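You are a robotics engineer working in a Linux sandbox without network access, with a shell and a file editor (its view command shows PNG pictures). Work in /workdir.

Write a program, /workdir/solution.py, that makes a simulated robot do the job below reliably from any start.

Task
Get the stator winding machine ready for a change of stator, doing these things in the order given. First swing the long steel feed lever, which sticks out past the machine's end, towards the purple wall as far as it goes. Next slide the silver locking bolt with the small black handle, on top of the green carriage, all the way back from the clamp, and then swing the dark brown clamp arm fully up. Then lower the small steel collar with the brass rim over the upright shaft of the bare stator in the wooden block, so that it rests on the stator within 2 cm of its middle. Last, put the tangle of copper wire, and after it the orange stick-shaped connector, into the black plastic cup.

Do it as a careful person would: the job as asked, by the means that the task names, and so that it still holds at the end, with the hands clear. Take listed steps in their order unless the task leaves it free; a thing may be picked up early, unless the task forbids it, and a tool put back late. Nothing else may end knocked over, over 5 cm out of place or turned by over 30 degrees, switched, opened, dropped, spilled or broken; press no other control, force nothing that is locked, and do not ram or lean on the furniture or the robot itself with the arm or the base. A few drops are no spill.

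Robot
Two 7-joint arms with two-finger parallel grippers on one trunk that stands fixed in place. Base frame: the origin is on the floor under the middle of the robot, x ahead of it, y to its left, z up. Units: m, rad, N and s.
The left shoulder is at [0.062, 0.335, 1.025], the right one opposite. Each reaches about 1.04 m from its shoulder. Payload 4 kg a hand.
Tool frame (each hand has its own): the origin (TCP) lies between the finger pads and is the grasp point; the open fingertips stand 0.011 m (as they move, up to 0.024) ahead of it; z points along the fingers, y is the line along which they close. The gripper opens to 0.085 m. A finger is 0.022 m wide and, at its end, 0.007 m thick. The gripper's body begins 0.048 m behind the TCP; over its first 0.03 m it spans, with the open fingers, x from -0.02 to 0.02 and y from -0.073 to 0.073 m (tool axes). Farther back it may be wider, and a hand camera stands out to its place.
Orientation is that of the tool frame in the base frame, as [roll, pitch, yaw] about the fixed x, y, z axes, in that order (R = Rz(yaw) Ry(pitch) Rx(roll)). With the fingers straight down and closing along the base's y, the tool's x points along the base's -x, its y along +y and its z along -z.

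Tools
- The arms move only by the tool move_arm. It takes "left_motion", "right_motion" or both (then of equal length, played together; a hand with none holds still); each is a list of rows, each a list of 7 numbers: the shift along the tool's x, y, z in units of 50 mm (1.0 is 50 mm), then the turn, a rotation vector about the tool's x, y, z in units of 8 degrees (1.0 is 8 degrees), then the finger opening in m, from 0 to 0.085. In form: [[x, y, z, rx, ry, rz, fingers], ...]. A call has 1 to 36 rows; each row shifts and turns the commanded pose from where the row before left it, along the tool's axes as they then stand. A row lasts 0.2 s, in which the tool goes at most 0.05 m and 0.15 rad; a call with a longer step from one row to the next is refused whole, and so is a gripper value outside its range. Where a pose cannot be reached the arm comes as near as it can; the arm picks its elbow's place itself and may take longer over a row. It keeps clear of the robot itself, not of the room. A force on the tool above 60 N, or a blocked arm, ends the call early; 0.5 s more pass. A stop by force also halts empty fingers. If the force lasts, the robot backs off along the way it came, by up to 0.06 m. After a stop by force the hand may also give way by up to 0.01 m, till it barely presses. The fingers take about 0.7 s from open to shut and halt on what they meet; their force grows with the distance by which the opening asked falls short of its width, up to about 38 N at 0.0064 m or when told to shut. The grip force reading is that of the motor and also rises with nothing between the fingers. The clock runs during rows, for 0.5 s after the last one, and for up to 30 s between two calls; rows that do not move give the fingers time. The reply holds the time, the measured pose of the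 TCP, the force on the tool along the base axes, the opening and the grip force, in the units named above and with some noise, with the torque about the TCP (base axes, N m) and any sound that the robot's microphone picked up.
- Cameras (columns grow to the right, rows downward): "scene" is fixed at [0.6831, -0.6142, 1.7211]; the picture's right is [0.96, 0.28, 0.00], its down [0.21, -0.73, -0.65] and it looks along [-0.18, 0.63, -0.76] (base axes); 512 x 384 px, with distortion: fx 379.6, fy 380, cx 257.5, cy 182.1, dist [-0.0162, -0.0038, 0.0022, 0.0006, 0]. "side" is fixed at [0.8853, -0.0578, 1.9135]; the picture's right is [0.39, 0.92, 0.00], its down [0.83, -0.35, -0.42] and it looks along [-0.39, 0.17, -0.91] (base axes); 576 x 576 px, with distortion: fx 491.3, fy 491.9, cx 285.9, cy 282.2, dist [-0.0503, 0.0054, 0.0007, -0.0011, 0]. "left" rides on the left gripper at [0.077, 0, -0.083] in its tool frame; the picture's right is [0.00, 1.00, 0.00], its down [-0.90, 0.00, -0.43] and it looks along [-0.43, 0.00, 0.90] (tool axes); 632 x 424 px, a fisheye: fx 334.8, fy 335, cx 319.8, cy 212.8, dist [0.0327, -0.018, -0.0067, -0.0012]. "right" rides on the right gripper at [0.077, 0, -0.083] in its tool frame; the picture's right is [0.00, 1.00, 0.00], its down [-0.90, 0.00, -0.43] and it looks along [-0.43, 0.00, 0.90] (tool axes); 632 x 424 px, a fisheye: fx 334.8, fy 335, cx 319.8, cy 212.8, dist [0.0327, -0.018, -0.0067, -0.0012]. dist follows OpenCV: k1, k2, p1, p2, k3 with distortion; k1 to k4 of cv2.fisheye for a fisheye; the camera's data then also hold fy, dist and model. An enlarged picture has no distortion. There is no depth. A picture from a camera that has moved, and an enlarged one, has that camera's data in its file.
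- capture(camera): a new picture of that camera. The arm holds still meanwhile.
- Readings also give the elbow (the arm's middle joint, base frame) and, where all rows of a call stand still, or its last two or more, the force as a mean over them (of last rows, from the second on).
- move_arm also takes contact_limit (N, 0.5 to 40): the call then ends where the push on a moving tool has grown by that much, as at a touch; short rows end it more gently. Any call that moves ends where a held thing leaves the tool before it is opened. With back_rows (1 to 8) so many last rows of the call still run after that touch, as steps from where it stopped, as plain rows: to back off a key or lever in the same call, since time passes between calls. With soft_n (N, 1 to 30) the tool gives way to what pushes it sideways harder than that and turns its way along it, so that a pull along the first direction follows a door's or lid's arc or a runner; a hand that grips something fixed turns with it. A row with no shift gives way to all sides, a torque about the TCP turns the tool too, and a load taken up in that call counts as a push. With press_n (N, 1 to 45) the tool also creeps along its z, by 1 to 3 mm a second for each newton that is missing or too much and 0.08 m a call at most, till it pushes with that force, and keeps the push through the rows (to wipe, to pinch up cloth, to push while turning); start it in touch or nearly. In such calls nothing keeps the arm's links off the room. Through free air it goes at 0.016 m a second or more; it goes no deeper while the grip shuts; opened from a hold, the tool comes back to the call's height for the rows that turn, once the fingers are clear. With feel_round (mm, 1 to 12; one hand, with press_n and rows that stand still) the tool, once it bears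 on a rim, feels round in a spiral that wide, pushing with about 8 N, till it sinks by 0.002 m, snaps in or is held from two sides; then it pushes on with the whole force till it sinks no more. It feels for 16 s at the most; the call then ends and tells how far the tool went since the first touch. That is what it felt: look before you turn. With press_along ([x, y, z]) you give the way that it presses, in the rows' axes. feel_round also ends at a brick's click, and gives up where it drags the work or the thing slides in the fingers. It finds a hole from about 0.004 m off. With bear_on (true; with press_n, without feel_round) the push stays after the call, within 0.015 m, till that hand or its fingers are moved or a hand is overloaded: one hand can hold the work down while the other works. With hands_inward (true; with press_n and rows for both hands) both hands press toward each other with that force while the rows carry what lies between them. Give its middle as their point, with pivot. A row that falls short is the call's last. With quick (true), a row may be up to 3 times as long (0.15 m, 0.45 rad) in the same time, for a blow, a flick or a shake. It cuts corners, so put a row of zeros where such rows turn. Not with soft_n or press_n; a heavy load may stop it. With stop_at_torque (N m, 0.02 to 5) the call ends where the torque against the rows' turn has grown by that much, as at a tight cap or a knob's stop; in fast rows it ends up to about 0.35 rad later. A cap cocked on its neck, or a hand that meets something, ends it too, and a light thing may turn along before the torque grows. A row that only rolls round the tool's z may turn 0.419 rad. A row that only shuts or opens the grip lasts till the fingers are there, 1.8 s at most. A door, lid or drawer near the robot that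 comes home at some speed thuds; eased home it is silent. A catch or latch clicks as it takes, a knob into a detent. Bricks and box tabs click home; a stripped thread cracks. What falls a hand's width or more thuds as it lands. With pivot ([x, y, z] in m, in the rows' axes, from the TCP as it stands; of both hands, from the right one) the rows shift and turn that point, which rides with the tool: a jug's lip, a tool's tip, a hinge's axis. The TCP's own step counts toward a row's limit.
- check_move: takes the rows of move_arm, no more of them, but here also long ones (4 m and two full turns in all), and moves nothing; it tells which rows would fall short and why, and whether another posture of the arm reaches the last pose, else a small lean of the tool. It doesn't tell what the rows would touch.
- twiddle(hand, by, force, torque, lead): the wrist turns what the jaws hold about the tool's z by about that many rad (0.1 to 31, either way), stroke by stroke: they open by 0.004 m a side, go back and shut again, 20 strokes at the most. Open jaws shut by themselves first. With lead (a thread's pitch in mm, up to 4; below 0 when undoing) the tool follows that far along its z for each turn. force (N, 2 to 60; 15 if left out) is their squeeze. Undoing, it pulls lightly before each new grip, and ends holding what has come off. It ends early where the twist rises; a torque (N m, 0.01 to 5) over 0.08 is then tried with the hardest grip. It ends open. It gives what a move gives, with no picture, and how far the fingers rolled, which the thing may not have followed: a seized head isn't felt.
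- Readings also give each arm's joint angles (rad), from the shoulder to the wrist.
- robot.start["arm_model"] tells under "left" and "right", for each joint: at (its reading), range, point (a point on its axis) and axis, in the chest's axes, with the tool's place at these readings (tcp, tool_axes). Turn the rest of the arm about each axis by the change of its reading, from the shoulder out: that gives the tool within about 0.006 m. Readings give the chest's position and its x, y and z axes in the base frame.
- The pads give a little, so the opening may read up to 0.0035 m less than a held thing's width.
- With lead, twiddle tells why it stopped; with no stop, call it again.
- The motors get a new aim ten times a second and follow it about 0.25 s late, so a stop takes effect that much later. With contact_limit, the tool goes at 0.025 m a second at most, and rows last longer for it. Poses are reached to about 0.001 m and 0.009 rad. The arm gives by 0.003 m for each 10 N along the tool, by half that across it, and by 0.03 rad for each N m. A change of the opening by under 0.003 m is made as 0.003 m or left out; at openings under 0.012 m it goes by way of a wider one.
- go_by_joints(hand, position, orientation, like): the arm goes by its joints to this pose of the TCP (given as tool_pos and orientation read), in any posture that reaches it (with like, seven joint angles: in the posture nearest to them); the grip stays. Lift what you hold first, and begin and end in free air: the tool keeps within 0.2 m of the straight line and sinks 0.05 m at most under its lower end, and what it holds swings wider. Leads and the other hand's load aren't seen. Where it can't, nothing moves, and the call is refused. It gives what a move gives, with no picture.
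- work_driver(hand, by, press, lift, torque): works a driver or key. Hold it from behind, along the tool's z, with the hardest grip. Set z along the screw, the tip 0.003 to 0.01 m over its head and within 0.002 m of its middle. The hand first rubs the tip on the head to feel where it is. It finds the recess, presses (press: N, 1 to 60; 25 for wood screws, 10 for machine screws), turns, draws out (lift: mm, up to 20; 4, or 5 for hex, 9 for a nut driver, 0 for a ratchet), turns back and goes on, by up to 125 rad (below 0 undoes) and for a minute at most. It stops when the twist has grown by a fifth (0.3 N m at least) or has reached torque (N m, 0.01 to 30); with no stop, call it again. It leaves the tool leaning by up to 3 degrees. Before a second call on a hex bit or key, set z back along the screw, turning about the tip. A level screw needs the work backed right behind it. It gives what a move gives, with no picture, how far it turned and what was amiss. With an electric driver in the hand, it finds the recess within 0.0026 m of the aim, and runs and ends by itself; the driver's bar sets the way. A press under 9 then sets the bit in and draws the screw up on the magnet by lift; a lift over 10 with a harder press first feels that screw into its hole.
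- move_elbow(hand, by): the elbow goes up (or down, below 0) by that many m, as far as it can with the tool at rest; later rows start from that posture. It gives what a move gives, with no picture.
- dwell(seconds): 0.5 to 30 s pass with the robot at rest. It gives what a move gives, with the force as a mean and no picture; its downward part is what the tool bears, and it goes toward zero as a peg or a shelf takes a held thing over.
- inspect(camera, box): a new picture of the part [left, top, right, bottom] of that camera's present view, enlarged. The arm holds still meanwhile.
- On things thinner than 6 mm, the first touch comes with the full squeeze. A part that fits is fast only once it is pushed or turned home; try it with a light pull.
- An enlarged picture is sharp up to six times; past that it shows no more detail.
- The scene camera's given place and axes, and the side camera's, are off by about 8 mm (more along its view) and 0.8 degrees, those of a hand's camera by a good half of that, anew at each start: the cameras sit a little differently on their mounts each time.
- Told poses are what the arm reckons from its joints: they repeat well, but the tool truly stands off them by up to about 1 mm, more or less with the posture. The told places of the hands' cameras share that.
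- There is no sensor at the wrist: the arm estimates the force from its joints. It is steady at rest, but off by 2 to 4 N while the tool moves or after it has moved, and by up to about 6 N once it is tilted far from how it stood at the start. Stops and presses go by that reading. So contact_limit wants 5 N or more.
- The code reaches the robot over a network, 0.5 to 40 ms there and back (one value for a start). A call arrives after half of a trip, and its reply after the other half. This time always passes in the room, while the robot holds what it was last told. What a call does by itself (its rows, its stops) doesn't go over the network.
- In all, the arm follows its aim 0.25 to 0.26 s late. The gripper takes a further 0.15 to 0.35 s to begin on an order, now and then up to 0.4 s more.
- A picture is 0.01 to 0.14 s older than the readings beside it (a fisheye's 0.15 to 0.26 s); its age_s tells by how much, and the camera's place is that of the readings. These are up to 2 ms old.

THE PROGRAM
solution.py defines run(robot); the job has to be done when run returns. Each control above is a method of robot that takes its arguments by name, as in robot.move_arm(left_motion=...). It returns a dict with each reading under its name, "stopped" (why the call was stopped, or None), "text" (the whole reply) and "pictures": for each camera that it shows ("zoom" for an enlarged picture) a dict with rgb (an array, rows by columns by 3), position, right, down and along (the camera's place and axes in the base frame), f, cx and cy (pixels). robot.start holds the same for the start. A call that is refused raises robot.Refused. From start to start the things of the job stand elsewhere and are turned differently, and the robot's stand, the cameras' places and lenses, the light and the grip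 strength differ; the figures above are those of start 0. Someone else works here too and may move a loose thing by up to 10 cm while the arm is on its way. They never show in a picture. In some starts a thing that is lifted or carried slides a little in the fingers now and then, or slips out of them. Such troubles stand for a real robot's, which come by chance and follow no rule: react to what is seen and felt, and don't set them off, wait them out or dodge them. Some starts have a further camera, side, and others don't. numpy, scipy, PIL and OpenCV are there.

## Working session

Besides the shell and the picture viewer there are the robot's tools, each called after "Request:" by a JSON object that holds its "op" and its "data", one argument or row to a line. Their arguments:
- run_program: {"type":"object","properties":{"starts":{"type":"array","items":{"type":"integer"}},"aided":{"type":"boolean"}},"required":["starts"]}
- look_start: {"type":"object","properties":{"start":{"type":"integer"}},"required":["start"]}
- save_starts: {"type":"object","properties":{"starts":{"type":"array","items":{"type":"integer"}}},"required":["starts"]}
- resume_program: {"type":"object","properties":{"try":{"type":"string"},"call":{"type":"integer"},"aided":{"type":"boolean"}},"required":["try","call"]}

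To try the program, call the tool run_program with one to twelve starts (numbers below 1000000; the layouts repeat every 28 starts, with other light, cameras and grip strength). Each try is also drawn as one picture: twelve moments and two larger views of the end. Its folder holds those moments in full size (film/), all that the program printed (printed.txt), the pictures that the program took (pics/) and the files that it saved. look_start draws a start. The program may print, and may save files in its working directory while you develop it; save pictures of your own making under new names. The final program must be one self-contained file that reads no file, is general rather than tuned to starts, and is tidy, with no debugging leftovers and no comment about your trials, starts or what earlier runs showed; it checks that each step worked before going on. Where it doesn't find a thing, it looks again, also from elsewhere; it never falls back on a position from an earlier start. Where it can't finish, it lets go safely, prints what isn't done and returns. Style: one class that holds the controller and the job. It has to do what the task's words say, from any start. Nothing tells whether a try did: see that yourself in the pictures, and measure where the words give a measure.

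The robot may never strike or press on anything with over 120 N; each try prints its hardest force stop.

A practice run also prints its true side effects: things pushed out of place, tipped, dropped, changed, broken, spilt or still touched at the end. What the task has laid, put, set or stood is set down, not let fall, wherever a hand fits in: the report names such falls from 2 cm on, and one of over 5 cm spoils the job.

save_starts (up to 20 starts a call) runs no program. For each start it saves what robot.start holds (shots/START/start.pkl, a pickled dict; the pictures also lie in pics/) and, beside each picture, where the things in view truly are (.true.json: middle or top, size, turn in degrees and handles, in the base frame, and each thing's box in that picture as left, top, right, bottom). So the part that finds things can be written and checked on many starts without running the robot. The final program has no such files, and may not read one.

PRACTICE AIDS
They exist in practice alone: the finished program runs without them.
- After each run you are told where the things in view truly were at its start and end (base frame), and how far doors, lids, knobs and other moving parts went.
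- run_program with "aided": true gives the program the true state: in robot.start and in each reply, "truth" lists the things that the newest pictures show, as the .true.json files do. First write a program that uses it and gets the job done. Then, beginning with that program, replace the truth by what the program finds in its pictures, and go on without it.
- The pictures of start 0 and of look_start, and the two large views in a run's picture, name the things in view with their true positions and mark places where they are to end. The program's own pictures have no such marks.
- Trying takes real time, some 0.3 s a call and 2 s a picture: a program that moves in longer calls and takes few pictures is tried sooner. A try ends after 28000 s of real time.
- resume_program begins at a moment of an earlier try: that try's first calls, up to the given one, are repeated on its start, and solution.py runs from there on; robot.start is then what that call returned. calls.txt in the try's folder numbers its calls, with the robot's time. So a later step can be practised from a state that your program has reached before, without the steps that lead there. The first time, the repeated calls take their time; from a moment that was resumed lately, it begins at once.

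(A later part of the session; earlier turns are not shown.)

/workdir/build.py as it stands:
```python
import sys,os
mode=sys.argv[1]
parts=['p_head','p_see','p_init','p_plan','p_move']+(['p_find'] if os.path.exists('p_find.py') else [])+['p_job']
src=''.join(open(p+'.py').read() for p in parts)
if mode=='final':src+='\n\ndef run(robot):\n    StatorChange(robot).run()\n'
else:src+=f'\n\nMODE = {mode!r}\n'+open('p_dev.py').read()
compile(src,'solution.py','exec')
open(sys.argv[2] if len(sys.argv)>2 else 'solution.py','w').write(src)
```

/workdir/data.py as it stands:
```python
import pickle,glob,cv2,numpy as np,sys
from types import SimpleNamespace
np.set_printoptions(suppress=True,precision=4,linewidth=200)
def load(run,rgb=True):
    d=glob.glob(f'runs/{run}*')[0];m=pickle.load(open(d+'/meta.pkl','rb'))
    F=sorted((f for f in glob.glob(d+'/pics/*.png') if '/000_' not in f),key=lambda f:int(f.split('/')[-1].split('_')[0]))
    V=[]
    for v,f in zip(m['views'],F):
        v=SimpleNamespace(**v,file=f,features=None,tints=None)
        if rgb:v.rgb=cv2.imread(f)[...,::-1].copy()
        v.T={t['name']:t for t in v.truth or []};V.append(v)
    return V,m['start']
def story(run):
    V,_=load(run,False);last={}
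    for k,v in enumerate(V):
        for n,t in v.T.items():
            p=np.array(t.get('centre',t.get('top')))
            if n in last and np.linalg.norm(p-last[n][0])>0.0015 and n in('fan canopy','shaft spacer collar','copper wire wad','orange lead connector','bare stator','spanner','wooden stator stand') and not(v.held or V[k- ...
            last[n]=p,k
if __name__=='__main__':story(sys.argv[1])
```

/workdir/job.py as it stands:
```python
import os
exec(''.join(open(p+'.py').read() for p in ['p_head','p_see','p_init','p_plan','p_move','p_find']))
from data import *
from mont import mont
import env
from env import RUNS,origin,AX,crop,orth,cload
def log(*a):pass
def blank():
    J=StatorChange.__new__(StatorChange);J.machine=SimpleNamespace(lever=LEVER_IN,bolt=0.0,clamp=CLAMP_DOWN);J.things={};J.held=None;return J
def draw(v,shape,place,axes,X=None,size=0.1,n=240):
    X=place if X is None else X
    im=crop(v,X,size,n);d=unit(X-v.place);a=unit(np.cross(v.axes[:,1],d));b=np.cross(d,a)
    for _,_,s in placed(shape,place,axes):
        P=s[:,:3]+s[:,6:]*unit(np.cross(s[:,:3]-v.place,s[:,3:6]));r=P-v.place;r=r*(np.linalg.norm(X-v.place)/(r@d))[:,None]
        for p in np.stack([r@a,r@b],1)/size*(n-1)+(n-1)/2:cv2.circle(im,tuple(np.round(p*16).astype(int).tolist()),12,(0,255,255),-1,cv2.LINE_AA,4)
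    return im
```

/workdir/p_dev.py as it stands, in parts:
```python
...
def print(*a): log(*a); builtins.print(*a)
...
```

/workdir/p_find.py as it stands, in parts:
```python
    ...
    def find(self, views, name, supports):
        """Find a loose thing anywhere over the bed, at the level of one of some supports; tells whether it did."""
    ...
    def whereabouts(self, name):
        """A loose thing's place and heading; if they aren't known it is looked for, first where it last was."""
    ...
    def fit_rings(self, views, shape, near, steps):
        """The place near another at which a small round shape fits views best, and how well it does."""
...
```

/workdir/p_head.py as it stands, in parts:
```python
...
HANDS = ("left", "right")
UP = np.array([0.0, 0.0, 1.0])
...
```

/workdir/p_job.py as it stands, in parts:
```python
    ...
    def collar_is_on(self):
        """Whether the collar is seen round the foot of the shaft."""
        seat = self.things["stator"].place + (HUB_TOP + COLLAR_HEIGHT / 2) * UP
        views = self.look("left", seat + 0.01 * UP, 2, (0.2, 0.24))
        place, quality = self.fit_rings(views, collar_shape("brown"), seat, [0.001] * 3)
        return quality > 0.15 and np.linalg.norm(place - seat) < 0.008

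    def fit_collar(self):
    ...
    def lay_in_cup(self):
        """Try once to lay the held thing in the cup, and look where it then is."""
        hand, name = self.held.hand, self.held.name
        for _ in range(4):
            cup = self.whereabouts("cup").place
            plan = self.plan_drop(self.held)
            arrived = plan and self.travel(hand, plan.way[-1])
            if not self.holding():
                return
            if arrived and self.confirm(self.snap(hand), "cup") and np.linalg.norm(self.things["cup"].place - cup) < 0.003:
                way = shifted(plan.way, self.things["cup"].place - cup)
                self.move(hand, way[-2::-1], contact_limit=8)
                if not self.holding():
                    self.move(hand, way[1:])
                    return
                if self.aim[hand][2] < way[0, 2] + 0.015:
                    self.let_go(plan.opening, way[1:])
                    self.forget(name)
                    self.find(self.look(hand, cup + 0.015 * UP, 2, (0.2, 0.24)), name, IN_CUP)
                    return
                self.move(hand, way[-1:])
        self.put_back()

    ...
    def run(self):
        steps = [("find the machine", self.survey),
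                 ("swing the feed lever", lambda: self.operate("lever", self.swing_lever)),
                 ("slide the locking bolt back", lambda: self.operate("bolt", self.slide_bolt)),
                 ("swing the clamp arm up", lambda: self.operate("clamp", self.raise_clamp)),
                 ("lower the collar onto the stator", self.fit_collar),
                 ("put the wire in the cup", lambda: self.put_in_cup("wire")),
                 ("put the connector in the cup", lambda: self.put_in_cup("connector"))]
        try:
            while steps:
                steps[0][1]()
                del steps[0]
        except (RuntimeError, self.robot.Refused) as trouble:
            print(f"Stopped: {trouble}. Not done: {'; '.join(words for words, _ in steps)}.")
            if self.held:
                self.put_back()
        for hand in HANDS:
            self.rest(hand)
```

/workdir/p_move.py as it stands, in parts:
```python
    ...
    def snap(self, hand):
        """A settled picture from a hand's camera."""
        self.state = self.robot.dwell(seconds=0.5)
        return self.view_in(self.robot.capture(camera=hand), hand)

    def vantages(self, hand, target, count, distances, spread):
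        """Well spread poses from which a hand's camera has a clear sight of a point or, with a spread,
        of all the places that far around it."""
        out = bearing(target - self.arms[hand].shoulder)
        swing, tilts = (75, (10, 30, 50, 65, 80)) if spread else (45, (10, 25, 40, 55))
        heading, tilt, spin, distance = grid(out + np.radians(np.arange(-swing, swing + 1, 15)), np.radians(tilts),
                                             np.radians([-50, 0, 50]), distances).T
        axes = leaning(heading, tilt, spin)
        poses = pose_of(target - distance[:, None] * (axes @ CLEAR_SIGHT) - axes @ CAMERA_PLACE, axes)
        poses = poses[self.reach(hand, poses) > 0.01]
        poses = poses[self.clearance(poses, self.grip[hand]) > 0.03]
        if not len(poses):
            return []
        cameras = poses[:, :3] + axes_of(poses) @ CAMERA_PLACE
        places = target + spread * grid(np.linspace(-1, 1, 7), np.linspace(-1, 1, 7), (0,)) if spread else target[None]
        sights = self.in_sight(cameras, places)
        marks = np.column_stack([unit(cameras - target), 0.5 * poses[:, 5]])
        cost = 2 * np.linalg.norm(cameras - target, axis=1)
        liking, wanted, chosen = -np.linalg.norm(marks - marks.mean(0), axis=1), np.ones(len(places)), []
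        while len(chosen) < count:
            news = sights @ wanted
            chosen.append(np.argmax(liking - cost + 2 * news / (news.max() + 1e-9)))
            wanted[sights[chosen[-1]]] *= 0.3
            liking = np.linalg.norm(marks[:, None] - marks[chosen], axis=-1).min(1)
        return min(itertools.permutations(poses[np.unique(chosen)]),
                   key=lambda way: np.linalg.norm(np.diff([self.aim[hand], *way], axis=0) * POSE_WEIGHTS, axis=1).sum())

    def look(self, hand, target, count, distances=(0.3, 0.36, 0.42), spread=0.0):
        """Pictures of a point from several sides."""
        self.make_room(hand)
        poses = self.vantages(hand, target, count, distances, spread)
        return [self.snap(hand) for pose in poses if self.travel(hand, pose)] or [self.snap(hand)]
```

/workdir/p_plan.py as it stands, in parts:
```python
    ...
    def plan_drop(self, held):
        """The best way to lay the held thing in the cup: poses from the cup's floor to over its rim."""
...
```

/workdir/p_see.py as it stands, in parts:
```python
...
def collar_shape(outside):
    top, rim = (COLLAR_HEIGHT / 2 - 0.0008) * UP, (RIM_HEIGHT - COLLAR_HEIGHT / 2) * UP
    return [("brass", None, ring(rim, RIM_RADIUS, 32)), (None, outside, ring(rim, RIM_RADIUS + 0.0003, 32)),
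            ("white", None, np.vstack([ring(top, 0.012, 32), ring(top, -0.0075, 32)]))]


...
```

```bash
cd /workdir; cat mont.py; cat > t28.py <<'E'
from job import *
V,S=load('026_start16')
ims=[V[k].rgb[...,::-1] for k in (2,7,)]
idx=[k for k,v in enumerate(V) if v.tag[0].startswith('watch')]
print([(k,V[k].hand,V[k].tag[0]) for k in idx])
ims+= [V[idx[0]].rgb[...,::-1],V[idx[1]].rgb[...,::-1]]
V2,_=load('026_start14')
i2=[k for k,v in enumerate(V2) if v.tag[0].startswith('watch')]
ims+=[V2[i2[-1]].rgb[...,::-1],V2[34].rgb[...,::-1]]
cv2.imwrite('v/a.png',np.vstack([np.hstack(ims[i:i+2]) for i in (0,2,4)]))
E
python3 t28.py; sed -n 408,425p runs/026_start16/log.txt | cut -c1-250;  sed -n 398,407p runs/026_start16/log.txt | cut -c1-250
```

```text
import sys,cv2,numpy as np
def mont(files,out,cols=3,scale=1.0,labels=None):
    ims=[cv2.imread(f) if isinstance(f,str) else f for f in files]
    ims=[cv2.resize(i,None,fx=scale,fy=scale,interpolation=cv2.INTER_AREA if scale<1 else cv2.INTER_CUBIC) for i in ims]
    h=max(i.shape[0] for i in ims);w=max(i.shape[1] for i in ims)
    rows=(len(ims)+cols-1)//cols
    M=np.zeros((rows*h,cols*w,3),np.uint8)
    for k,i in enumerate(ims):
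        y,x=k//cols*h,k%cols*w
        M[y:y+i.shape[0],x:x+i.shape[1]]=i
        l=labels[k] if labels else (files[k][-32:] if isinstance(files[k],str) else str(k))
        cv2.putText(M,str(l),(x+3,y+14),0,0.45,(0,255,255),1)
    cv2.imwrite(out,M)
if __name__=='__main__':
    mont(sys.argv[4:],sys.argv[1],int(sys.argv[2]),float(sys.argv[3]))
[(36, 'left', 'watch:collar'), (37, 'left', 'watch:collar'), (46, 'left', 'watch:collar'), (47, 'left', 'watch:collar'), (52, 'left', 'watch:collar'), (53, 'left', 'watch:collar'), (58, 'left', 'watch:collar'), (59, 'left', 'watch:collar'), (64, 'left', 'watch:collar'), (65, 'left', 'watch:collar'), (70, 'left', 'watch:collar'), (71, 'left', 'watch:collar'), (76, 'left', 'watch:wire'), (77, 'left', 'watch:wire'), (88, 'left', 'watch:connector'), (89, 'left', 'watch:connector'), (105, 'right', 'watch:connector')]
  [395] t828 l n17 [0.5359, 0.3998, 1.1354] F[-2.4, 1.4, 2.3] o0.0 g32.7 q[-1.0, 0.7, -1.7, 1.3, 0.7, 1.6, -0.4] stopped in row 6 (left hand): the held thing left the tool; the commanded p thud 
  [397] t831 l n3 [0.536, 0.4002, 1.1354] F[-3.1, 0.6, 1.5] o0.05 g0.1 q[-1.0, 0.7, -1.7, 1.3, 0.7, 1.6, -0.4]   
* holding  False   
  [398] t836 r n19 [0.4988, -0.4536, 1.2052] F[-1.7, 0.6, 0.7] o0.0508 g0.1 q[-0.8, 0.3, -0.8, 1.0, 0.3, 1.7, -0.2]   
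  [399] t839 l n10 [0.4205, 0.4468, 0.9576] F[-3.0, 0.8, 1.6] o0.05 g0.0 q[-1.9, 1.2, -1.9, 2.4, 1.4, 0.7, -0.3]   
  [401] snap 98 left ['look', 'whereabouts:connector', 'put_in_cup:connector']
  [402] t842 l n18 [0.4664, 0.4106, 0.941] F[-1.8, 0.4, 0.0] o0.05 g0.1 q[-1.4, 0.7, -1.5, 2.5, 2.2, 0.7, -1.5]   ['left hand out of reach, approached as far as the arm can']
  [403] t846 l n16 [0.5205, 0.3183, 0.9952] F[-1.1, -0.2, 1.6] o0.05 g0.1 q[-0.2, 0.6, -0.9, 1.5, 0.9, 1.6, -1.5]   
  [405] snap 99 left ['look', 'whereabouts:connector', 'put_in_cup:connector']
  [406] t851 l n18 [0.538, 0.3684, 1.0162] F[-1.2, 0.3, 1.1] o0.05 g0.1 q[-0.4, 0.5, -0.7, 1.4, 0.5, 1.4, -2.7]   
  [408] snap 100 left ['look', 'whereabouts:connector', 'put_in_cup:connector']
* find connector False  TRUE [0.351, 0.67, 0.006] yaw-5.0 tilt90 
* find connector False  TRUE [0.351, 0.67, 0.006] yaw-5.0 tilt90 
  [409] t860 l n20 [0.4857, 0.4898, 1.2043] F[-0.7, 0.5, 1.1] o0.05 g0.0 q[-1.0, 0.5, -1.3, 1.0, 0.6, 1.8, -0.4]   
  [410] t866 r n25 [0.5809, 0.238, 1.0082] F[-1.2, 0.0, 0.8] o0.0508 g0.2 q[0.3, 1.2, -1.1, 0.7, 0.2, 1.1, 0.2]   
  [412] snap 101 right ['look', 'whereabouts:connector', 'put_in_cup:connector']
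  [413] t870 r n14 [0.5165, 0.3203, 0.9953] F[-1.9, -0.3, 1.4] o0.0508 g0.1 q[0.6, 1.0, -0.9, 0.7, 0.7, 1.1, 1.0]   
  [415] snap 102 right ['look', 'whereabouts:connector', 'put_in_cup:connector']
  [382] t808 l n20 [0.4853, 0.4881, 1.2051] F[-1.5, 0.4, 0.0] o0.0128 g40.9 q[-1.0, 0.6, -1.6, 1.0, 0.8, 1.9, -0.6]   
  [383] t814 r n27 [0.5194, 0.1994, 0.9212] F[-3.3, -0.4, 2.0] o0.0508 g0.1 q[1.2, 1.0, -0.2, 1.3, 1.5, 1.2, -2.2]   
  [385] snap 94 right ['look', 'whereabouts:cup', 'lay_in_cup:connector']
  [386] t818 r n8 [0.5148, 0.235, 0.8848] F[-4.5, -0.4, 2.3] o0.0508 g0.0 q[1.3, 1.4, -0.1, 0.7, 1.4, 1.6, -1.2]   
  [388] snap 95 right ['look', 'whereabouts:cup', 'lay_in_cup:connector']
  [389] t820 r n3 [0.5249, 0.2325, 0.9238] F[-3.9, -0.2, 2.5] o0.0508 g0.1 q[1.2, 1.2, -0.2, 0.8, 1.3, 1.5, -1.1]   
  [391] snap 96 right ['look', 'whereabouts:cup', 'lay_in_cup:connector']
  [392] t826 r n21 [0.6564, 0.0885, 1.0628] F[-1.1, 0.4, 0.6] o0.0508 g0.0 q[0.2, 1.0, -1.1, 0.5, 0.5, 1.5, 0.8]   
  [394] snap 97 right ['look', 'whereabouts:cup', 'lay_in_cup:connector']
* find cup True <[0.6613 0.1866 0.85  ] h0 q0.39> TRUE [0.662, 0.189, 0.87] yaw-45.0 tilt0 err[ -0.7  -2.4 -20. ] 
```

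View /workdir/v/a.png

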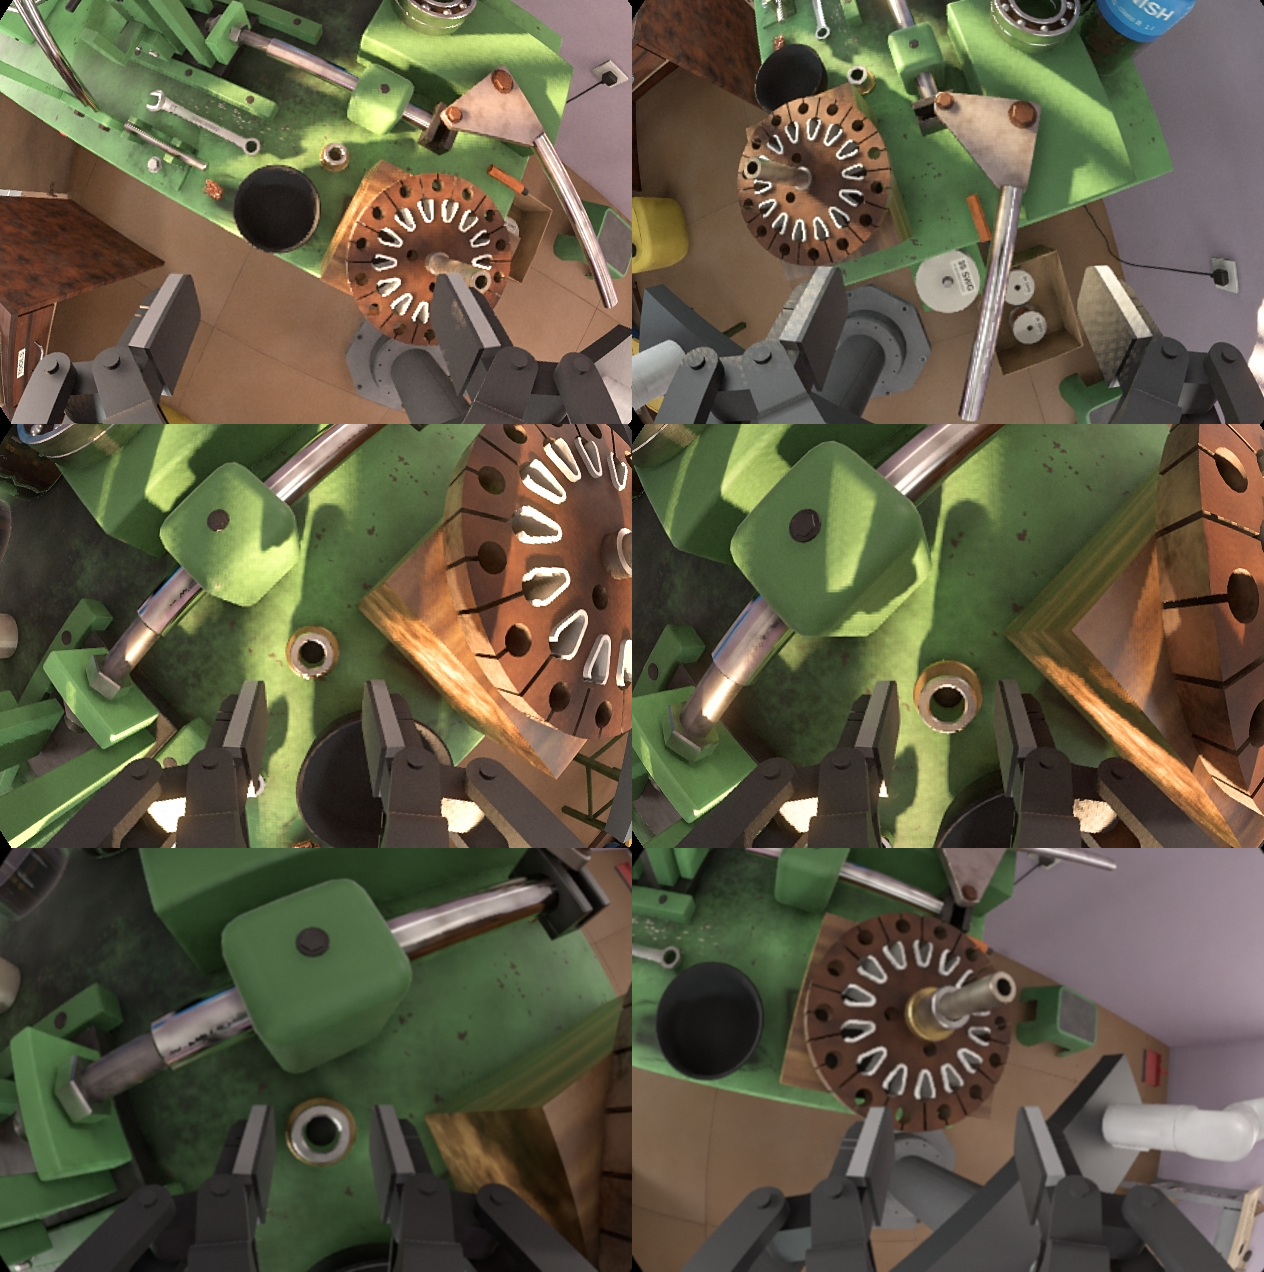

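```bash
cd /workdir; cat t23.py | head -40; cat tune.py | head -60; ls runs | tr '\n' ' '; du -sh runs; df -h . | tail -1
```

```text
from job import *
KEY={'stator':'wooden stator stand','cup':'fan canopy','collar':'shaft spacer collar','wire':'copper wire wad','connector':'orange lead connector'}
def true_of(v,name):
    T=v.T
    if name=='cup' and 'fan canopy' not in T:return None
    if KEY[name] not in T:return None
    t=T[KEY[name]];p=np.array(t['centre'])
    if name in('stator','cup'):p[2]=0.85
    return p,np.radians(t['yaw']+(90 if name=='connector' else 0))
if __name__=='__main__':
  I=[];L=[]
  for r in RUNS[4:]:
    V,S=cload(r)
    for name,size in(('collar',0.06),('wire',0.06),('connector',0.09)):
        W=[v for v in V if v.tag[0]=='take:'+name]
        for v in W[:2]:
            t=true_of(v,name)
            if t:I.append(crop(v,t[0],size,230));L.append(f'{r} {np.degrees(t[1]):.0f}')
  mont(I,'v/a.png',6,1,L)
  print([V[2].T.get(k) for k in KEY.values()])
from env import *
import functools
@functools.cache
def run(r):
    V,S=cload(r);return V,origin(V)
def stage(V,k):
    tags=[v.tag[0] for v in V[:k+1]]
    return tags.count('work_handle:lever')>=2,tags.count('work_handle:bolt')>=2,tags.count('work_handle:clamp')>=2
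def pool(pick,runs=None):
    out=[]
    for r in runs or RUNS:
        V,o=run(r)
        for k,v in enumerate(V):
            f=pick(v,stage(V,k),o)
            if f is not None and f is not False:out.append((v,*( (o,AX) if f is True else f)))
    return out
def tune(name,P,fn,p0,step=0.001,reaches=(3,2,1.2)):
    def sc(p,reach):
        sh=fn(*p);return np.mean([showing([v],sh,o[None],ax[None],reach)[0,0] for v,o,ax in P])
    p=np.array(p0,float);step=np.broadcast_to(step,p.shape)
    for st,reach in enumerate(reaches):
        best=sc(p,reach)
        for _ in range(6):
            ch=False
            for i in range(len(p)):
                for d in(1,-1):
                    q=p.copy();q[i]+=d*step[i]/2**st;s=sc(q,reach)
                    if s>best:best,p,ch=s,q,True;break
            if not ch:break
    print(name,len(P),np.round(p,4).tolist(),'%.2f -> %.2f'%(sc(np.array(p0),1.2),best),flush=True);return p
003_start0 004_start0 005_start0 006_start0 007_start0 008_start2 009_start2 010_start1 010_start3 010_start4 010_start5 010_start6 010_start7 011_start6 012_start10 012_start8 012_start9 013_start10 014_start10 015_start10 016_start10 017_start8 018_start10 019_start8 020_start10 021_start10 022_start10 023_start11 023_start22 024_start11 025_start10 025_start9 026_start10 026_start11 026_start13 026_start14 026_start15 026_start16 026_start5 026_start6 685M	runs
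/dev/vda        252G  2.3G   79G   3% /
```

```bash
cd /workdir; python3 - <<'E'
import re
def sub(f,a,b):
    s=open(f).read();assert s.count(a)==1,(f,a,s.count(a));open(f,'w').write(s.replace(a,b))
sub('p_move.py','''            wanted[sights[chosen[-1]]] *= 0.3
''','''            wanted[sights[chosen[-1]]] *= 0.3
            cost[chosen[-1]] = np.inf
''')
sub('p_job.py','''        views = self.look("left", seat + 0.01 * UP, 2, (0.2, 0.24))
        place, quality = self.fit_rings(views, collar_shape("brown"), seat, [0.001] * 3)
        return quality > 0.15 and np.linalg.norm(place - seat) < 0.008
''','''        for hand in HANDS:
            views = self.look(hand, seat + 0.01 * UP, 2, (0.2, 0.24))
            if self.fit_rings(views, collar_shape("brown"), seat, [0.001, 0.001, 0])[1] > 0.15:
                return True
        return False
''')
sub('p_job.py','''            cup = self.whereabouts("cup").place
            plan = self.plan_drop(self.held)
''','''            if "cup" not in self.things and not self.find([self.snap(hand)], "cup", (0.0,)):
                break
            cup = self.things["cup"].place
            plan = self.plan_drop(self.held)
''')
E
python3 build.py dev
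```

```text
(no output)
```

Request:
{"op": "run_program", "data": {
  "starts": [17,18,19,20,21,23,24,25,26,27,12,22],
  "aided": true
}}

```text
start 17: the program ran to its end; ended at 368 s after 185 calls; force stops 0; side effects: none; picture: runs/027_start17/film.png
truly, at the start (base frame, m): feed lever middle [0.565, -0.213, 0.932], turned to 56.0 degrees (shut 0.0, open 56.0); clamp locking bolt middle [0.841, 0.124, 1.04], slid to 0.055 (shut 0.0, open 0.055); shaft clamp middle [0.879, 0.173, 1.025], turned to -0.0 degrees (shut 0.0, open 115.0); shaft spacer collar middle [0.684, 0.048, 0.865], turned -45.0 degrees; bare stator middle [0.532, -0.048, 0.981], turned -45.0 degrees; copper wire wad middle [0.673, 0.164, 0.855], turned -45.0 degrees; canopy black top [0.62, 0.076, 0.854], turned -45.0 degrees; orange lead connector middle [0.573, -0.202, 0.856], turned -45.0 degrees; wooden stator stand middle [0.532, -0.048, 0.9], turned 45.0 degrees; fan canopy middle [0.62, 0.076, 0.87], turned -45.0 degrees
truly, at the end (base frame, m): feed lever middle [0.638, -0.299, 0.932], turned to -0.0 degrees (shut 0.0, open 56.0); clamp locking bolt middle [0.753, 0.036, 1.04], slid to 0.0 (shut 0.0, open 0.055); shaft clamp middle [0.793, 0.087, 1.045], turned to 115.0 degrees (shut 0.0, open 115.0); shaft spacer collar middle [0.532, -0.048, 0.993], turned -63.0 degrees; bare stator middle [0.532, -0.048, 0.981], turned -45.0 degrees; copper wire wad middle [0.617, 0.077, 0.859], turned -54.0 degrees; canopy black top [0.62, 0.076, 0.854], turned -45.0 degrees; orange lead connector middle [0.647, -0.142, 0.856], turned -45.0 degrees; wooden stator stand middle [0.532, -0.048, 0.9], turned 45.0 degrees; copper wire spool middle [0.446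, -0.219, 0.56], turned -135.0 degrees; fan canopy middle [0.62, 0.076, 0.87], turned -45.0 degrees; open ball bearing middle [0.799, -0.151, 0.928], turned -45.0 degrees; open ball bearing middle [0.799, -0.151, 0.948], turned -25.0 degrees; sealed varnish bottle middle [0.854, -0.245, 0.985], turned -117.0 degrees
truly, parts that move: feed lever turns from 0 (shut) to 56 (open) degrees: 56 at the start, -0 to 56 on the way, -0 at the end; clamp locking bolt slides from 0 (shut) to 55 (open) mm: 55 at the start, -0 to 55 on the way, 0 at the end; shaft clamp turns from 0 (shut) to 115 (open) degrees: -0 at the start, -0 to 115 on the way, 115 at the end; stator slide slides from 0 (shut) to 70 (open) mm: 70 at the start, -0 to 70 on the way, -0 at the end; winding flyer turns from 0 (shut) to 360 (open) degrees: 0 at the start, 0 to 0 on the way, 0 at the end
Stopped: no hand can get at the connector. Not done: put the connector in the cup.

start 18: the program ran to its end; ended at 492 s after 230 calls; force stops 0; side effects: none; picture: runs/027_start18/film.png
truly, at the start (base frame, m): feed lever middle [0.494, -0.213, 0.932], turned to 56.0 degrees (shut 0.0, open 56.0); clamp locking bolt middle [0.77, 0.124, 1.04], slid to 0.055 (shut 0.0, open 0.055); shaft clamp middle [0.808, 0.172, 1.025], turned to -0.0 degrees (shut 0.0, open 115.0); shaft spacer collar middle [0.619, 0.053, 0.865], turned -45.0 degrees; bare stator middle [0.467, -0.042, 0.981], turned -45.0 degrees; copper wire wad middle [0.608, 0.17, 0.855], turned -45.0 degrees; canopy black top [0.555, 0.081, 0.854], turned -45.0 degrees; orange lead connector middle [0.503, -0.203, 0.856], turned -45.0 degrees; wooden stator stand middle [0.467, -0.042, 0.9], turned 45.0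 degrees; fan canopy middle [0.555, 0.081, 0.87], turned -45.0 degrees
truly, at the end (base frame, m): feed lever middle [0.567, -0.299, 0.932], turned to -0.0 degrees (shut 0.0, open 56.0); clamp locking bolt middle [0.682, 0.036, 1.04], slid to 0.0 (shut 0.0, open 0.055); shaft clamp middle [0.722, 0.087, 1.045], turned to 115.0 degrees (shut 0.0, open 115.0); shaft spacer collar middle [0.467, -0.043, 0.993], turned -82.0 degrees; bare stator middle [0.467, -0.042, 0.981], turned -45.0 degrees; copper wire wad middle [0.555, 0.082, 0.859], turned 23.0 degrees; canopy black top [0.555, 0.081, 0.854], turned -45.0 degrees; orange lead connector middle [0.552, 0.08, 0.871], turned -41.0 degrees; sealed varnish bottle middle [0.783, -0.245, 0.985], turned -117.0 degrees
truly, parts that move: feed lever turns from 0 (shut) to 56 (open) degrees: 56 at the start, -0 to 56 on the way, -0 at the end; clamp locking bolt slides from 0 (shut) to 55 (open) mm: 55 at the start, -0 to 55 on the way, 0 at the end; shaft clamp turns from 0 (shut) to 115 (open) degrees: -0 at the start, -0 to 115 on the way, 115 at the end; stator slide slides from 0 (shut) to 70 (open) mm: 70 at the start, -0 to 70 on the way, -0 at the end; winding flyer turns from 0 (shut) to 360 (open) degrees: 0 at the start, 0 to 0 on the way, 0 at the end

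start 19: the program ran to its end; ended at 396 s after 195 calls; force stops 0; side effects: none; picture: runs/027_start19/film.png
truly, at the start (base frame, m): feed lever middle [0.529, -0.107, 0.932], turned to 56.0 degrees (shut 0.0, open 56.0); clamp locking bolt middle [0.806, 0.23, 1.04], slid to 0.055 (shut 0.0, open 0.055); shaft clamp middle [0.843, 0.278, 1.025], turned to -0.0 degrees (shut 0.0, open 115.0); shaft spacer collar middle [0.617, 0.122, 0.865], turned -45.0 degrees; bare stator middle [0.465, 0.026, 0.981], turned -45.0 degrees; copper wire wad middle [0.639, 0.234, 0.855], turned -106.0 degrees; canopy black top [0.553, 0.15, 0.854], turned -45.0 degrees; orange lead connector middle [0.538, -0.097, 0.856], turned -45.0 degrees; wooden stator stand middle [0.465, 0.026, 0.9], turned 45.0 degrees; fan canopy middle [0.553, 0.15, 0.87], turned -45.0 degrees
truly, at the end (base frame, m): feed lever middle [0.603, -0.193, 0.932], turned to -0.0 degrees (shut 0.0, open 56.0); clamp locking bolt middle [0.717, 0.142, 1.04], slid to 0.0 (shut 0.0, open 0.055); shaft clamp middle [0.758, 0.193, 1.045], turned to 115.0 degrees (shut 0.0, open 115.0); shaft spacer collar middle [0.465, 0.026, 0.993], turned -63.0 degrees; bare stator middle [0.465, 0.026, 0.981], turned -45.0 degrees; copper wire wad middle [0.555, 0.15, 0.859], turned -169.0 degrees; canopy black top [0.553, 0.15, 0.854], turned -45.0 degrees; orange lead connector middle [0.555, 0.149, 0.871], turned -137.0 degrees
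truly, parts that move: feed lever turns from 0 (shut) to 56 (open) degrees: 56 at the start, -0 to 56 on the way, -0 at the end; clamp locking bolt slides from 0 (shut) to 55 (open) mm: 55 at the start, -0 to 55 on the way, 0 at the end; shaft clamp turns from 0 (shut) to 115 (open) degrees: -0 at the start, -0 to 115 on the way, 115 at the end; stator slide slides from 0 (shut) to 70 (open) mm: 70 at the start, -0 to 70 on the way, -0 at the end; winding flyer turns from 0 (shut) to 360 (open) degrees: 0 at the start, 0 to 0 on the way, 0 at the end

start 20: the program ran to its end; ended at 1014 s after 758 calls; force stops 0; side effects: none; picture: runs/027_start20/film.png
truly, at the start (base frame, m): feed lever middle [0.6, -0.107, 0.932], turned to 56.0 degrees (shut 0.0, open 56.0); clamp locking bolt middle [0.876, 0.23, 1.04], slid to 0.055 (shut 0.0, open 0.055); shaft clamp middle [0.914, 0.278, 1.025], turned to -0.0 degrees (shut 0.0, open 115.0); shaft spacer collar middle [0.673, 0.083, 0.865], turned 56.0 degrees; bare stator middle [0.542, 0.033, 0.981], turned -45.0 degrees; copper wire wad middle [0.718, 0.245, 0.855], turned -16.0 degrees; canopy black top [0.63, 0.156, 0.854], turned -45.0 degrees; orange lead connector middle [0.609, -0.097, 0.856], turned -45.0 degrees; wooden stator stand middle [0.542, 0.033, 0.9], turned 45.0 degrees; fan canopy middle [0.63, 0.156, 0.87], turned -45.0 degrees
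truly, at the end (base frame, m): feed lever middle [0.673, -0.193, 0.932], turned to -0.0 degrees (shut 0.0, open 56.0); clamp locking bolt middle [0.788, 0.142, 1.04], slid to 0.0 (shut 0.0, open 0.055); shaft clamp middle [0.828, 0.193, 1.045], turned to 115.0 degrees (shut 0.0, open 115.0); shaft spacer collar middle [0.542, 0.033, 0.993], turned 109.0 degrees; bare stator middle [0.542, 0.032, 0.981], turned -45.0 degrees; copper wire wad middle [0.629, 0.158, 0.859], turned -83.0 degrees; canopy black top [0.63, 0.156, 0.854], turned -45.0 degrees; orange lead connector middle [0.629, 0.157, 0.871], turned -141.0 degrees
truly, parts that move: feed lever turns from 0 (shut) to 56 (open) degrees: 56 at the start, -0 to 56 on the way, -0 at the end; clamp locking bolt slides from 0 (shut) to 55 (open) mm: 55 at the start, -0 to 55 on the way, 0 at the end; shaft clamp turns from 0 (shut) to 115 (open) degrees: -0 at the start, -0 to 115 on the way, 115 at the end; stator slide slides from 0 (shut) to 70 (open) mm: 70 at the start, -0 to 70 on the way, -0 at the end; winding flyer turns from 0 (shut) to 360 (open) degrees: 0 at the start, 0 to 0 on the way, 0 at the end

start 21: the program ran to its end; ended at 355 s after 179 calls; force stops 0; side effects: none; picture: runs/027_start21/film.png
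truly, at the start (base frame, m): feed lever middle [0.529, -0.178, 0.932], turned to 56.0 degrees (shut 0.0, open 56.0); clamp locking bolt middle [0.806, 0.159, 1.04], slid to 0.055 (shut 0.0, open 0.055); shaft clamp middle [0.843, 0.208, 1.025], turned to -0.0 degrees (shut 0.0, open 115.0); shaft spacer collar middle [0.645, 0.079, 0.865], turned -45.0 degrees; bare stator middle [0.493, -0.016, 0.981], turned -45.0 degrees; copper wire wad middle [0.641, 0.165, 0.855], turned -100.0 degrees; canopy black top [0.581, 0.107, 0.854], turned -45.0 degrees; orange lead connector middle [0.538, -0.167, 0.856], turned -45.0 degrees; wooden stator stand middle [0.493, -0.016, 0.9], turned 45.0 degrees; fan canopy middle [0.581, 0.107, 0.87], turned -45.0 degrees
truly, at the end (base frame, m): feed lever middle [0.603, -0.264, 0.932], turned to -0.0 degrees (shut 0.0, open 56.0); clamp locking bolt middle [0.717, 0.071, 1.04], slid to 0.0 (shut 0.0, open 0.055); shaft clamp middle [0.758, 0.122, 1.045], turned to 115.0 degrees (shut 0.0, open 115.0); shaft spacer collar middle [0.493, -0.016, 0.993], turned -42.0 degrees; bare stator middle [0.493, -0.016, 0.981], turned -45.0 degrees; copper wire wad middle [0.579, 0.109, 0.859], turned 9.0 degrees; canopy black top [0.581, 0.107, 0.854], turned -45.0 degrees; orange lead connector middle [0.583, 0.107, 0.871], turned 135.0 degrees
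truly, parts that move: feed lever turns from 0 (shut) to 56 (open) degrees: 56 at the start, -0 to 56 on the way, -0 at the end; clamp locking bolt slides from 0 (shut) to 55 (open) mm: 55 at the start, -0 to 55 on the way, 0 at the end; shaft clamp turns from 0 (shut) to 115 (open) degrees: -0 at the start, -0 to 115 on the way, 115 at the end; stator slide slides from 0 (shut) to 70 (open) mm: 70 at the start, -0 to 70 on the way, -0 at the end; winding flyer turns from 0 (shut) to 360 (open) degrees: 0 at the start, 0 to 0 on the way, 0 at the end

start 23: the program ran to its end; ended at 401 s after 207 calls; force stops 0; side effects: none; picture: runs/027_start23/film.png
truly, at the start (base frame, m): feed lever middle [0.6, -0.178, 0.932], turned to 56.0 degrees (shut 0.0, open 56.0); clamp locking bolt middle [0.876, 0.16, 1.04], slid to 0.055 (shut 0.0, open 0.055); shaft clamp middle [0.914, 0.208, 1.025], turned to -0.0 degrees (shut 0.0, open 115.0); shaft spacer collar middle [0.725, 0.089, 0.865], turned -45.0 degrees; bare stator middle [0.573, -0.006, 0.981], turned -45.0 degrees; copper wire wad middle [0.715, 0.206, 0.855], turned -45.0 degrees; canopy black top [0.662, 0.118, 0.854], turned -45.0 degrees; orange lead connector middle [0.609, -0.167, 0.856], turned -45.0 degrees; wooden stator stand middle [0.573, -0.006, 0.9], turned 45.0 degrees; fan canopy middle [0.662, 0.118, 0.87], turned -45.0 degrees
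truly, at the end (base frame, m): feed lever middle [0.673, -0.264, 0.932], turned to -0.0 degrees (shut 0.0, open 56.0); clamp locking bolt middle [0.788, 0.071, 1.04], slid to 0.0 (shut 0.0, open 0.055); shaft clamp middle [0.828, 0.122, 1.045], turned to 115.0 degrees (shut 0.0, open 115.0); shaft spacer collar middle [0.573, -0.006, 0.993], turned -53.0 degrees; bare stator middle [0.573, -0.006, 0.981], turned -45.0 degrees; copper wire wad middle [0.659, 0.118, 0.859], turned -6.0 degrees; canopy black top [0.662, 0.118, 0.854], turned -45.0 degrees; orange lead connector middle [0.665, 0.119, 0.871], turned -31.0 degrees
truly, parts that move: feed lever turns from 0 (shut) to 56 (open) degrees: 56 at the start, -0 to 56 on the way, -0 at the end; clamp locking bolt slides from 0 (shut) to 55 (open) mm: 55 at the start, -0 to 55 on the way, 0 at the end; shaft clamp turns from 0 (shut) to 115 (open) degrees: -0 at the start, -0 to 115 on the way, 115 at the end; stator slide slides from 0 (shut) to 70 (open) mm: 70 at the start, -0 to 70 on the way, -0 at the end; winding flyer turns from 0 (shut) to 360 (open) degrees: 0 at the start, 0 to 0 on the way, 0 at the end; green inch button slides from 0 (shut) to 4 (open) mm: -0 at the start, -0 to -0 on the way, -0 at the end

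start 24: the program ran to its end; ended at 1409 s after 1109 calls; force stops 0; side effects: none; picture: runs/027_start24/film.png
truly, at the start (base frame, m): feed lever middle [0.6, -0.107, 0.932], turned to 56.0 degrees (shut 0.0, open 56.0); clamp locking bolt middle [0.876, 0.23, 1.04], slid to 0.055 (shut 0.0, open 0.055); shaft clamp middle [0.914, 0.278, 1.025], turned to -0.0 degrees (shut 0.0, open 115.0); shaft spacer collar middle [0.684, 0.089, 0.865], turned 36.0 degrees; bare stator middle [0.536, 0.027, 0.981], turned -45.0 degrees; copper wire wad middle [0.711, 0.233, 0.855], turned 47.0 degrees; canopy black top [0.624, 0.151, 0.854], turned -45.0 degrees; orange lead connector middle [0.609, -0.097, 0.856], turned -45.0 degrees; wooden stator stand middle [0.536, 0.027, 0.9], turned 45.0 degrees; fan canopy middle [0.624, 0.151, 0.87], turned -45.0 degrees
truly, at the end (base frame, m): feed lever middle [0.673, -0.193, 0.932], turned to -0.0 degrees (shut 0.0, open 56.0); clamp locking bolt middle [0.788, 0.142, 1.04], slid to 0.0 (shut 0.0, open 0.055); shaft clamp middle [0.828, 0.193, 1.045], turned to 115.0 degrees (shut 0.0, open 115.0); shaft spacer collar middle [0.536, 0.027, 0.993], turned 111.0 degrees; bare stator middle [0.536, 0.027, 0.981], turned -45.0 degrees; copper wire wad middle [0.621, 0.151, 0.859], turned -2.0 degrees; canopy black top [0.624, 0.151, 0.854], turned -45.0 degrees; orange lead connector middle [0.622, 0.152, 0.871], turned -143.0 degrees
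truly, parts that move: feed lever turns from 0 (shut) to 56 (open) degrees: 56 at the start, -0 to 56 on the way, -0 at the end; clamp locking bolt slides from 0 (shut) to 55 (open) mm: 55 at the start, -0 to 55 on the way, 0 at the end; shaft clamp turns from 0 (shut) to 115 (open) degrees: -0 at the start, -0 to 115 on the way, 115 at the end; stator slide slides from 0 (shut) to 70 (open) mm: 70 at the start, -0 to 70 on the way, -0 at the end; winding flyer turns from 0 (shut) to 360 (open) degrees: 0 at the start, 0 to 0 on the way, 0 at the end

start 25: the program did not end by itself; ended at 139 s after 62 calls; force stops 0; side effects: none; picture: runs/027_start25/film.png
truly, at the start (base frame, m): feed lever middle [0.565, -0.142, 0.932], turned to 56.0 degrees (shut 0.0, open 56.0); clamp locking bolt middle [0.841, 0.195, 1.04], slid to 0.055 (shut 0.0, open 0.055); shaft clamp middle [0.879, 0.243, 1.025], turned to -0.0 degrees (shut 0.0, open 115.0); shaft spacer collar middle [0.659, 0.112, 0.865], turned -45.0 degrees; bare stator middle [0.507, 0.016, 0.981], turned -45.0 degrees; copper wire wad middle [0.655, 0.196, 0.855], turned -18.0 degrees; canopy black top [0.595, 0.14, 0.854], turned -45.0 degrees; orange lead connector middle [0.573, -0.132, 0.856], turned -45.0 degrees; wooden stator stand middle [0.507, 0.016, 0.9], turned 45.0 degrees; fan canopy middle [0.595, 0.14, 0.87], turned -45.0 degrees
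truly, at the end (base frame, m): feed lever middle [0.565, -0.142, 0.932], turned to 56.0 degrees (shut 0.0, open 56.0); clamp locking bolt middle [0.841, 0.195, 1.04], slid to 0.055 (shut 0.0, open 0.055); shaft clamp middle [0.879, 0.243, 1.025], turned to -0.0 degrees (shut 0.0, open 115.0); shaft spacer collar middle [0.659, 0.112, 0.865], turned -45.0 degrees; bare stator middle [0.507, 0.016, 0.981], turned -45.0 degrees; copper wire wad middle [0.655, 0.196, 0.855], turned -18.0 degrees; canopy black top [0.595, 0.14, 0.854], turned -45.0 degrees; orange lead connector middle [0.573, -0.132, 0.856], turned -45.0 degrees; sealed varnish bottle middle [0.853, -0.175, 0.985], turned -117.0 degrees; open ball bearing middle [0.799, -0.081, 0.948], turned -25.0 degrees; open ball bearing middle [0.799, -0.081, 0.928], turned -45.0 degrees
truly, parts that move: feed lever turns from 0 (shut) to 56 (open) degrees: 56 at the start, 56 to 56 on the way, 56 at the end; clamp locking bolt slides from 0 (shut) to 55 (open) mm: 55 at the start, 55 to 55 on the way, 55 at the end; shaft clamp turns from 0 (shut) to 115 (open) degrees: -0 at the start, -0 to -0 on the way, -0 at the end; stator slide slides from 0 (shut) to 70 (open) mm: 70 at the start, 70 to 70 on the way, 70 at the end

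start 26: the program ran to its end; ended at 345 s after 175 calls; force stops 0; side effects: none; picture: runs/027_start26/film.png
truly, at the start (base frame, m): feed lever middle [0.529, -0.107, 0.932], turned to 56.0 degrees (shut 0.0, open 56.0); clamp locking bolt middle [0.805, 0.23, 1.04], slid to 0.055 (shut 0.0, open 0.055); shaft clamp middle [0.843, 0.279, 1.025], turned to -0.0 degrees (shut 0.0, open 115.0); shaft spacer collar middle [0.631, 0.108, 0.865], turned -122.0 degrees; bare stator middle [0.468, 0.03, 0.981], turned -45.0 degrees; copper wire wad middle [0.585, 0.235, 0.855], turned 155.0 degrees; canopy black top [0.556, 0.154, 0.854], turned -45.0 degrees; orange lead connector middle [0.538, -0.096, 0.856], turned -45.0 degrees; wooden stator stand middle [0.468, 0.03, 0.9], turned 45.0 degrees; fan canopy middle [0.556, 0.154, 0.87], turned -45.0 degrees
truly, at the end (base frame, m): feed lever middle [0.603, -0.193, 0.932], turned to -0.0 degrees (shut 0.0, open 56.0); clamp locking bolt middle [0.717, 0.142, 1.04], slid to 0.0 (shut 0.0, open 0.055); shaft clamp middle [0.757, 0.193, 1.045], turned to 115.0 degrees (shut 0.0, open 115.0); shaft spacer collar middle [0.468, 0.03, 0.993], turned -172.0 degrees; bare stator middle [0.468, 0.03, 0.981], turned -45.0 degrees; copper wire wad middle [0.556, 0.153, 0.859], turned -178.0 degrees; canopy black top [0.556, 0.154, 0.854], turned -45.0 degrees; orange lead connector middle [0.554, 0.158, 0.871], turned -38.0 degrees
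truly, parts that move: feed lever turns from 0 (shut) to 56 (open) degrees: 56 at the start, -0 to 56 on the way, -0 at the end; clamp locking bolt slides from 0 (shut) to 55 (open) mm: 55 at the start, -0 to 55 on the way, 0 at the end; shaft clamp turns from 0 (shut) to 115 (open) degrees: -0 at the start, -0 to 115 on the way, 115 at the end; stator slide slides from 0 (shut) to 70 (open) mm: 70 at the start, -0 to 70 on the way, -0 at the end; winding flyer turns from 0 (shut) to 360 (open) degrees: 0 at the start, 0 to 0 on the way, 0 at the end

start 27: the program ran to its end; ended at 345 s after 177 calls; force stops 0; side effects: none; picture: runs/027_start27/film.png
truly, at the start (base frame, m): feed lever middle [0.6, -0.107, 0.932], turned to 56.0 degrees (shut 0.0, open 56.0); clamp locking bolt middle [0.876, 0.23, 1.04], slid to 0.055 (shut 0.0, open 0.055); shaft clamp middle [0.914, 0.279, 1.025], turned to -0.0 degrees (shut 0.0, open 115.0); shaft spacer collar middle [0.725, 0.159, 0.865], turned -45.0 degrees; bare stator middle [0.573, 0.064, 0.981], turned -45.0 degrees; copper wire wad middle [0.701, 0.275, 0.855], turned 69.0 degrees; canopy black top [0.661, 0.188, 0.854], turned -45.0 degrees; orange lead connector middle [0.609, -0.096, 0.856], turned -45.0 degrees; wooden stator stand middle [0.573, 0.064, 0.9], turned 45.0 degrees
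truly, at the end (base frame, m): feed lever middle [0.673, -0.193, 0.932], turned to -0.0 degrees (shut 0.0, open 56.0); clamp locking bolt middle [0.788, 0.142, 1.04], slid to 0.0 (shut 0.0, open 0.055); shaft clamp middle [0.828, 0.193, 1.045], turned to 115.0 degrees (shut 0.0, open 115.0); shaft spacer collar middle [0.573, 0.064, 0.993], turned -53.0 degrees; bare stator middle [0.573, 0.064, 0.981], turned -45.0 degrees; copper wire wad middle [0.661, 0.186, 0.859], turned 171.0 degrees; canopy black top [0.661, 0.188, 0.854], turned -45.0 degrees; orange lead connector middle [0.66, 0.187, 0.871], turned -142.0 degrees
truly, parts that move: feed lever turns from 0 (shut) to 56 (open) degrees: 56 at the start, -0 to 56 on the way, -0 at the end; clamp locking bolt slides from 0 (shut) to 55 (open) mm: 55 at the start, -0 to 55 on the way, 0 at the end; shaft clamp turns from 0 (shut) to 115 (open) degrees: -0 at the start, -0 to 115 on the way, 115 at the end; stator slide slides from 0 (shut) to 70 (open) mm: 70 at the start, -0 to 70 on the way, -0 at the end; winding flyer turns from 0 (shut) to 360 (open) degrees: 0 at the start, 0 to 0 on the way, 0 at the end

start 12: the program ran to its end; ended at 423 s after 220 calls; force stops 0; side effects: none; picture: runs/027_start12/film.png
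truly, at the start (base frame, m): feed lever middle [0.529, -0.107, 0.932], turned to 56.0 degrees (shut 0.0, open 56.0); clamp locking bolt middle [0.806, 0.23, 1.04], slid to 0.055 (shut 0.0, open 0.055); shaft clamp middle [0.843, 0.278, 1.025], turned to -0.0 degrees (shut 0.0, open 115.0); shaft spacer collar middle [0.66, 0.165, 0.865], turned -45.0 degrees; bare stator middle [0.508, 0.069, 0.981], turned -45.0 degrees; copper wire wad middle [0.643, 0.266, 0.855], turned 153.0 degrees; canopy black top [0.596, 0.193, 0.854], turned -45.0 degrees; orange lead connector middle [0.538, -0.097, 0.856], turned -45.0 degrees; wooden stator stand middle [0.508, 0.069, 0.9], turned 45.0 degrees; fan canopy middle [0.596, 0.193, 0.87], turned -45.0 degrees
truly, at the end (base frame, m): feed lever middle [0.603, -0.193, 0.932], turned to -0.0 degrees (shut 0.0, open 56.0); clamp locking bolt middle [0.717, 0.142, 1.04], slid to 0.0 (shut 0.0, open 0.055); shaft clamp middle [0.758, 0.193, 1.045], turned to 115.0 degrees (shut 0.0, open 115.0); shaft spacer collar middle [0.508, 0.069, 0.993], turned -93.0 degrees; bare stator middle [0.508, 0.069, 0.981], turned -45.0 degrees; copper wire wad middle [0.597, 0.193, 0.859], turned -162.0 degrees; canopy black top [0.596, 0.193, 0.854], turned -45.0 degrees; orange lead connector middle [0.597, 0.19, 0.871], turned -138.0 degrees; fan canopy middle [0.596, 0.193, 0.87], turned -45.0 degrees; wooden stator stand middle [0.508, 0.069, 0.9], turned 45.0 degrees; spanner middle [0.73, 0.257, 0.854], turned 45.0 degrees; stator slide middle [0.781, 0.162, 0.912], slid to -0.0 (shut 0.0, open 0.07); open ball bearing middle [0.764, -0.045, 0.928], turned -45.0 degrees; open ball bearing middle [0.764, -0.045, 0.948], turned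 -25.0 degrees
truly, parts that move: feed lever turns from 0 (shut) to 56 (open) degrees: 56 at the start, -0 to 56 on the way, -0 at the end; clamp locking bolt slides from 0 (shut) to 55 (open) mm: 55 at the start, -0 to 55 on the way, 0 at the end; shaft clamp turns from 0 (shut) to 115 (open) degrees: -0 at the start, -0 to 115 on the way, 115 at the end; stator slide slides from 0 (shut) to 70 (open) mm: 70 at the start, -0 to 70 on the way, -0 at the end; winding flyer turns from 0 (shut) to 360 (open) degrees: 0 at the start, 0 to 0 on the way, 0 at the end

start 22: the program ran to its end; ended at 447 s after 245 calls; force stops 0; side effects: none; picture: runs/027_start22/film.png
truly, at the start (base frame, m): feed lever middle [0.565, -0.142, 0.932], turned to 56.0 degrees (shut 0.0, open 56.0); clamp locking bolt middle [0.841, 0.195, 1.04], slid to 0.055 (shut 0.0, open 0.055); shaft clamp middle [0.879, 0.243, 1.025], turned to -0.0 degrees (shut 0.0, open 115.0); shaft spacer collar middle [0.698, 0.133, 0.865], turned -45.0 degrees; bare stator middle [0.546, 0.037, 0.981], turned -45.0 degrees; copper wire wad middle [0.687, 0.249, 0.855], turned -45.0 degrees; canopy black top [0.634, 0.161, 0.854], turned -45.0 degrees; orange lead connector middle [0.573, -0.132, 0.856], turned -45.0 degrees; wooden stator stand middle [0.546, 0.037, 0.9], turned 45.0 degrees; fan canopy middle [0.634, 0.161, 0.87], turned -45.0 degrees
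truly, at the end (base frame, m): feed lever middle [0.638, -0.228, 0.932], turned to -0.0 degrees (shut 0.0, open 56.0); clamp locking bolt middle [0.752, 0.107, 1.04], slid to 0.0 (shut 0.0, open 0.055); shaft clamp middle [0.793, 0.158, 1.045], turned to 115.0 degrees (shut 0.0, open 115.0); shaft spacer collar middle [0.719, 0.07, 0.865], turned -38.0 degrees; bare stator middle [0.546, 0.037, 0.981], turned -45.0 degrees; copper wire wad middle [0.687, 0.249, 0.855], turned -45.0 degrees; canopy black top [0.631, 0.159, 0.854], turned -44.0 degrees; orange lead connector middle [0.573, -0.132, 0.856], turned -45.0 degrees
truly, parts that move: feed lever turns from 0 (shut) to 56 (open) degrees: 56 at the start, -0 to 56 on the way, -0 at the end; clamp locking bolt slides from 0 (shut) to 55 (open) mm: 55 at the start, -0 to 55 on the way, 0 at the end; shaft clamp turns from 0 (shut) to 115 (open) degrees: -0 at the start, -0 to 115 on the way, 115 at the end; stator slide slides from 0 (shut) to 70 (open) mm: 70 at the start, -0 to 70 on the way, -0 at the end; winding flyer turns from 0 (shut) to 360 (open) degrees: 0 at the start, 0 to 0 on the way, 0 at the end
Stopped: the collar doesn't go onto the shaft. Not done: lower the collar onto the stator; put the wire in the cup; put the connector in the cup.
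```

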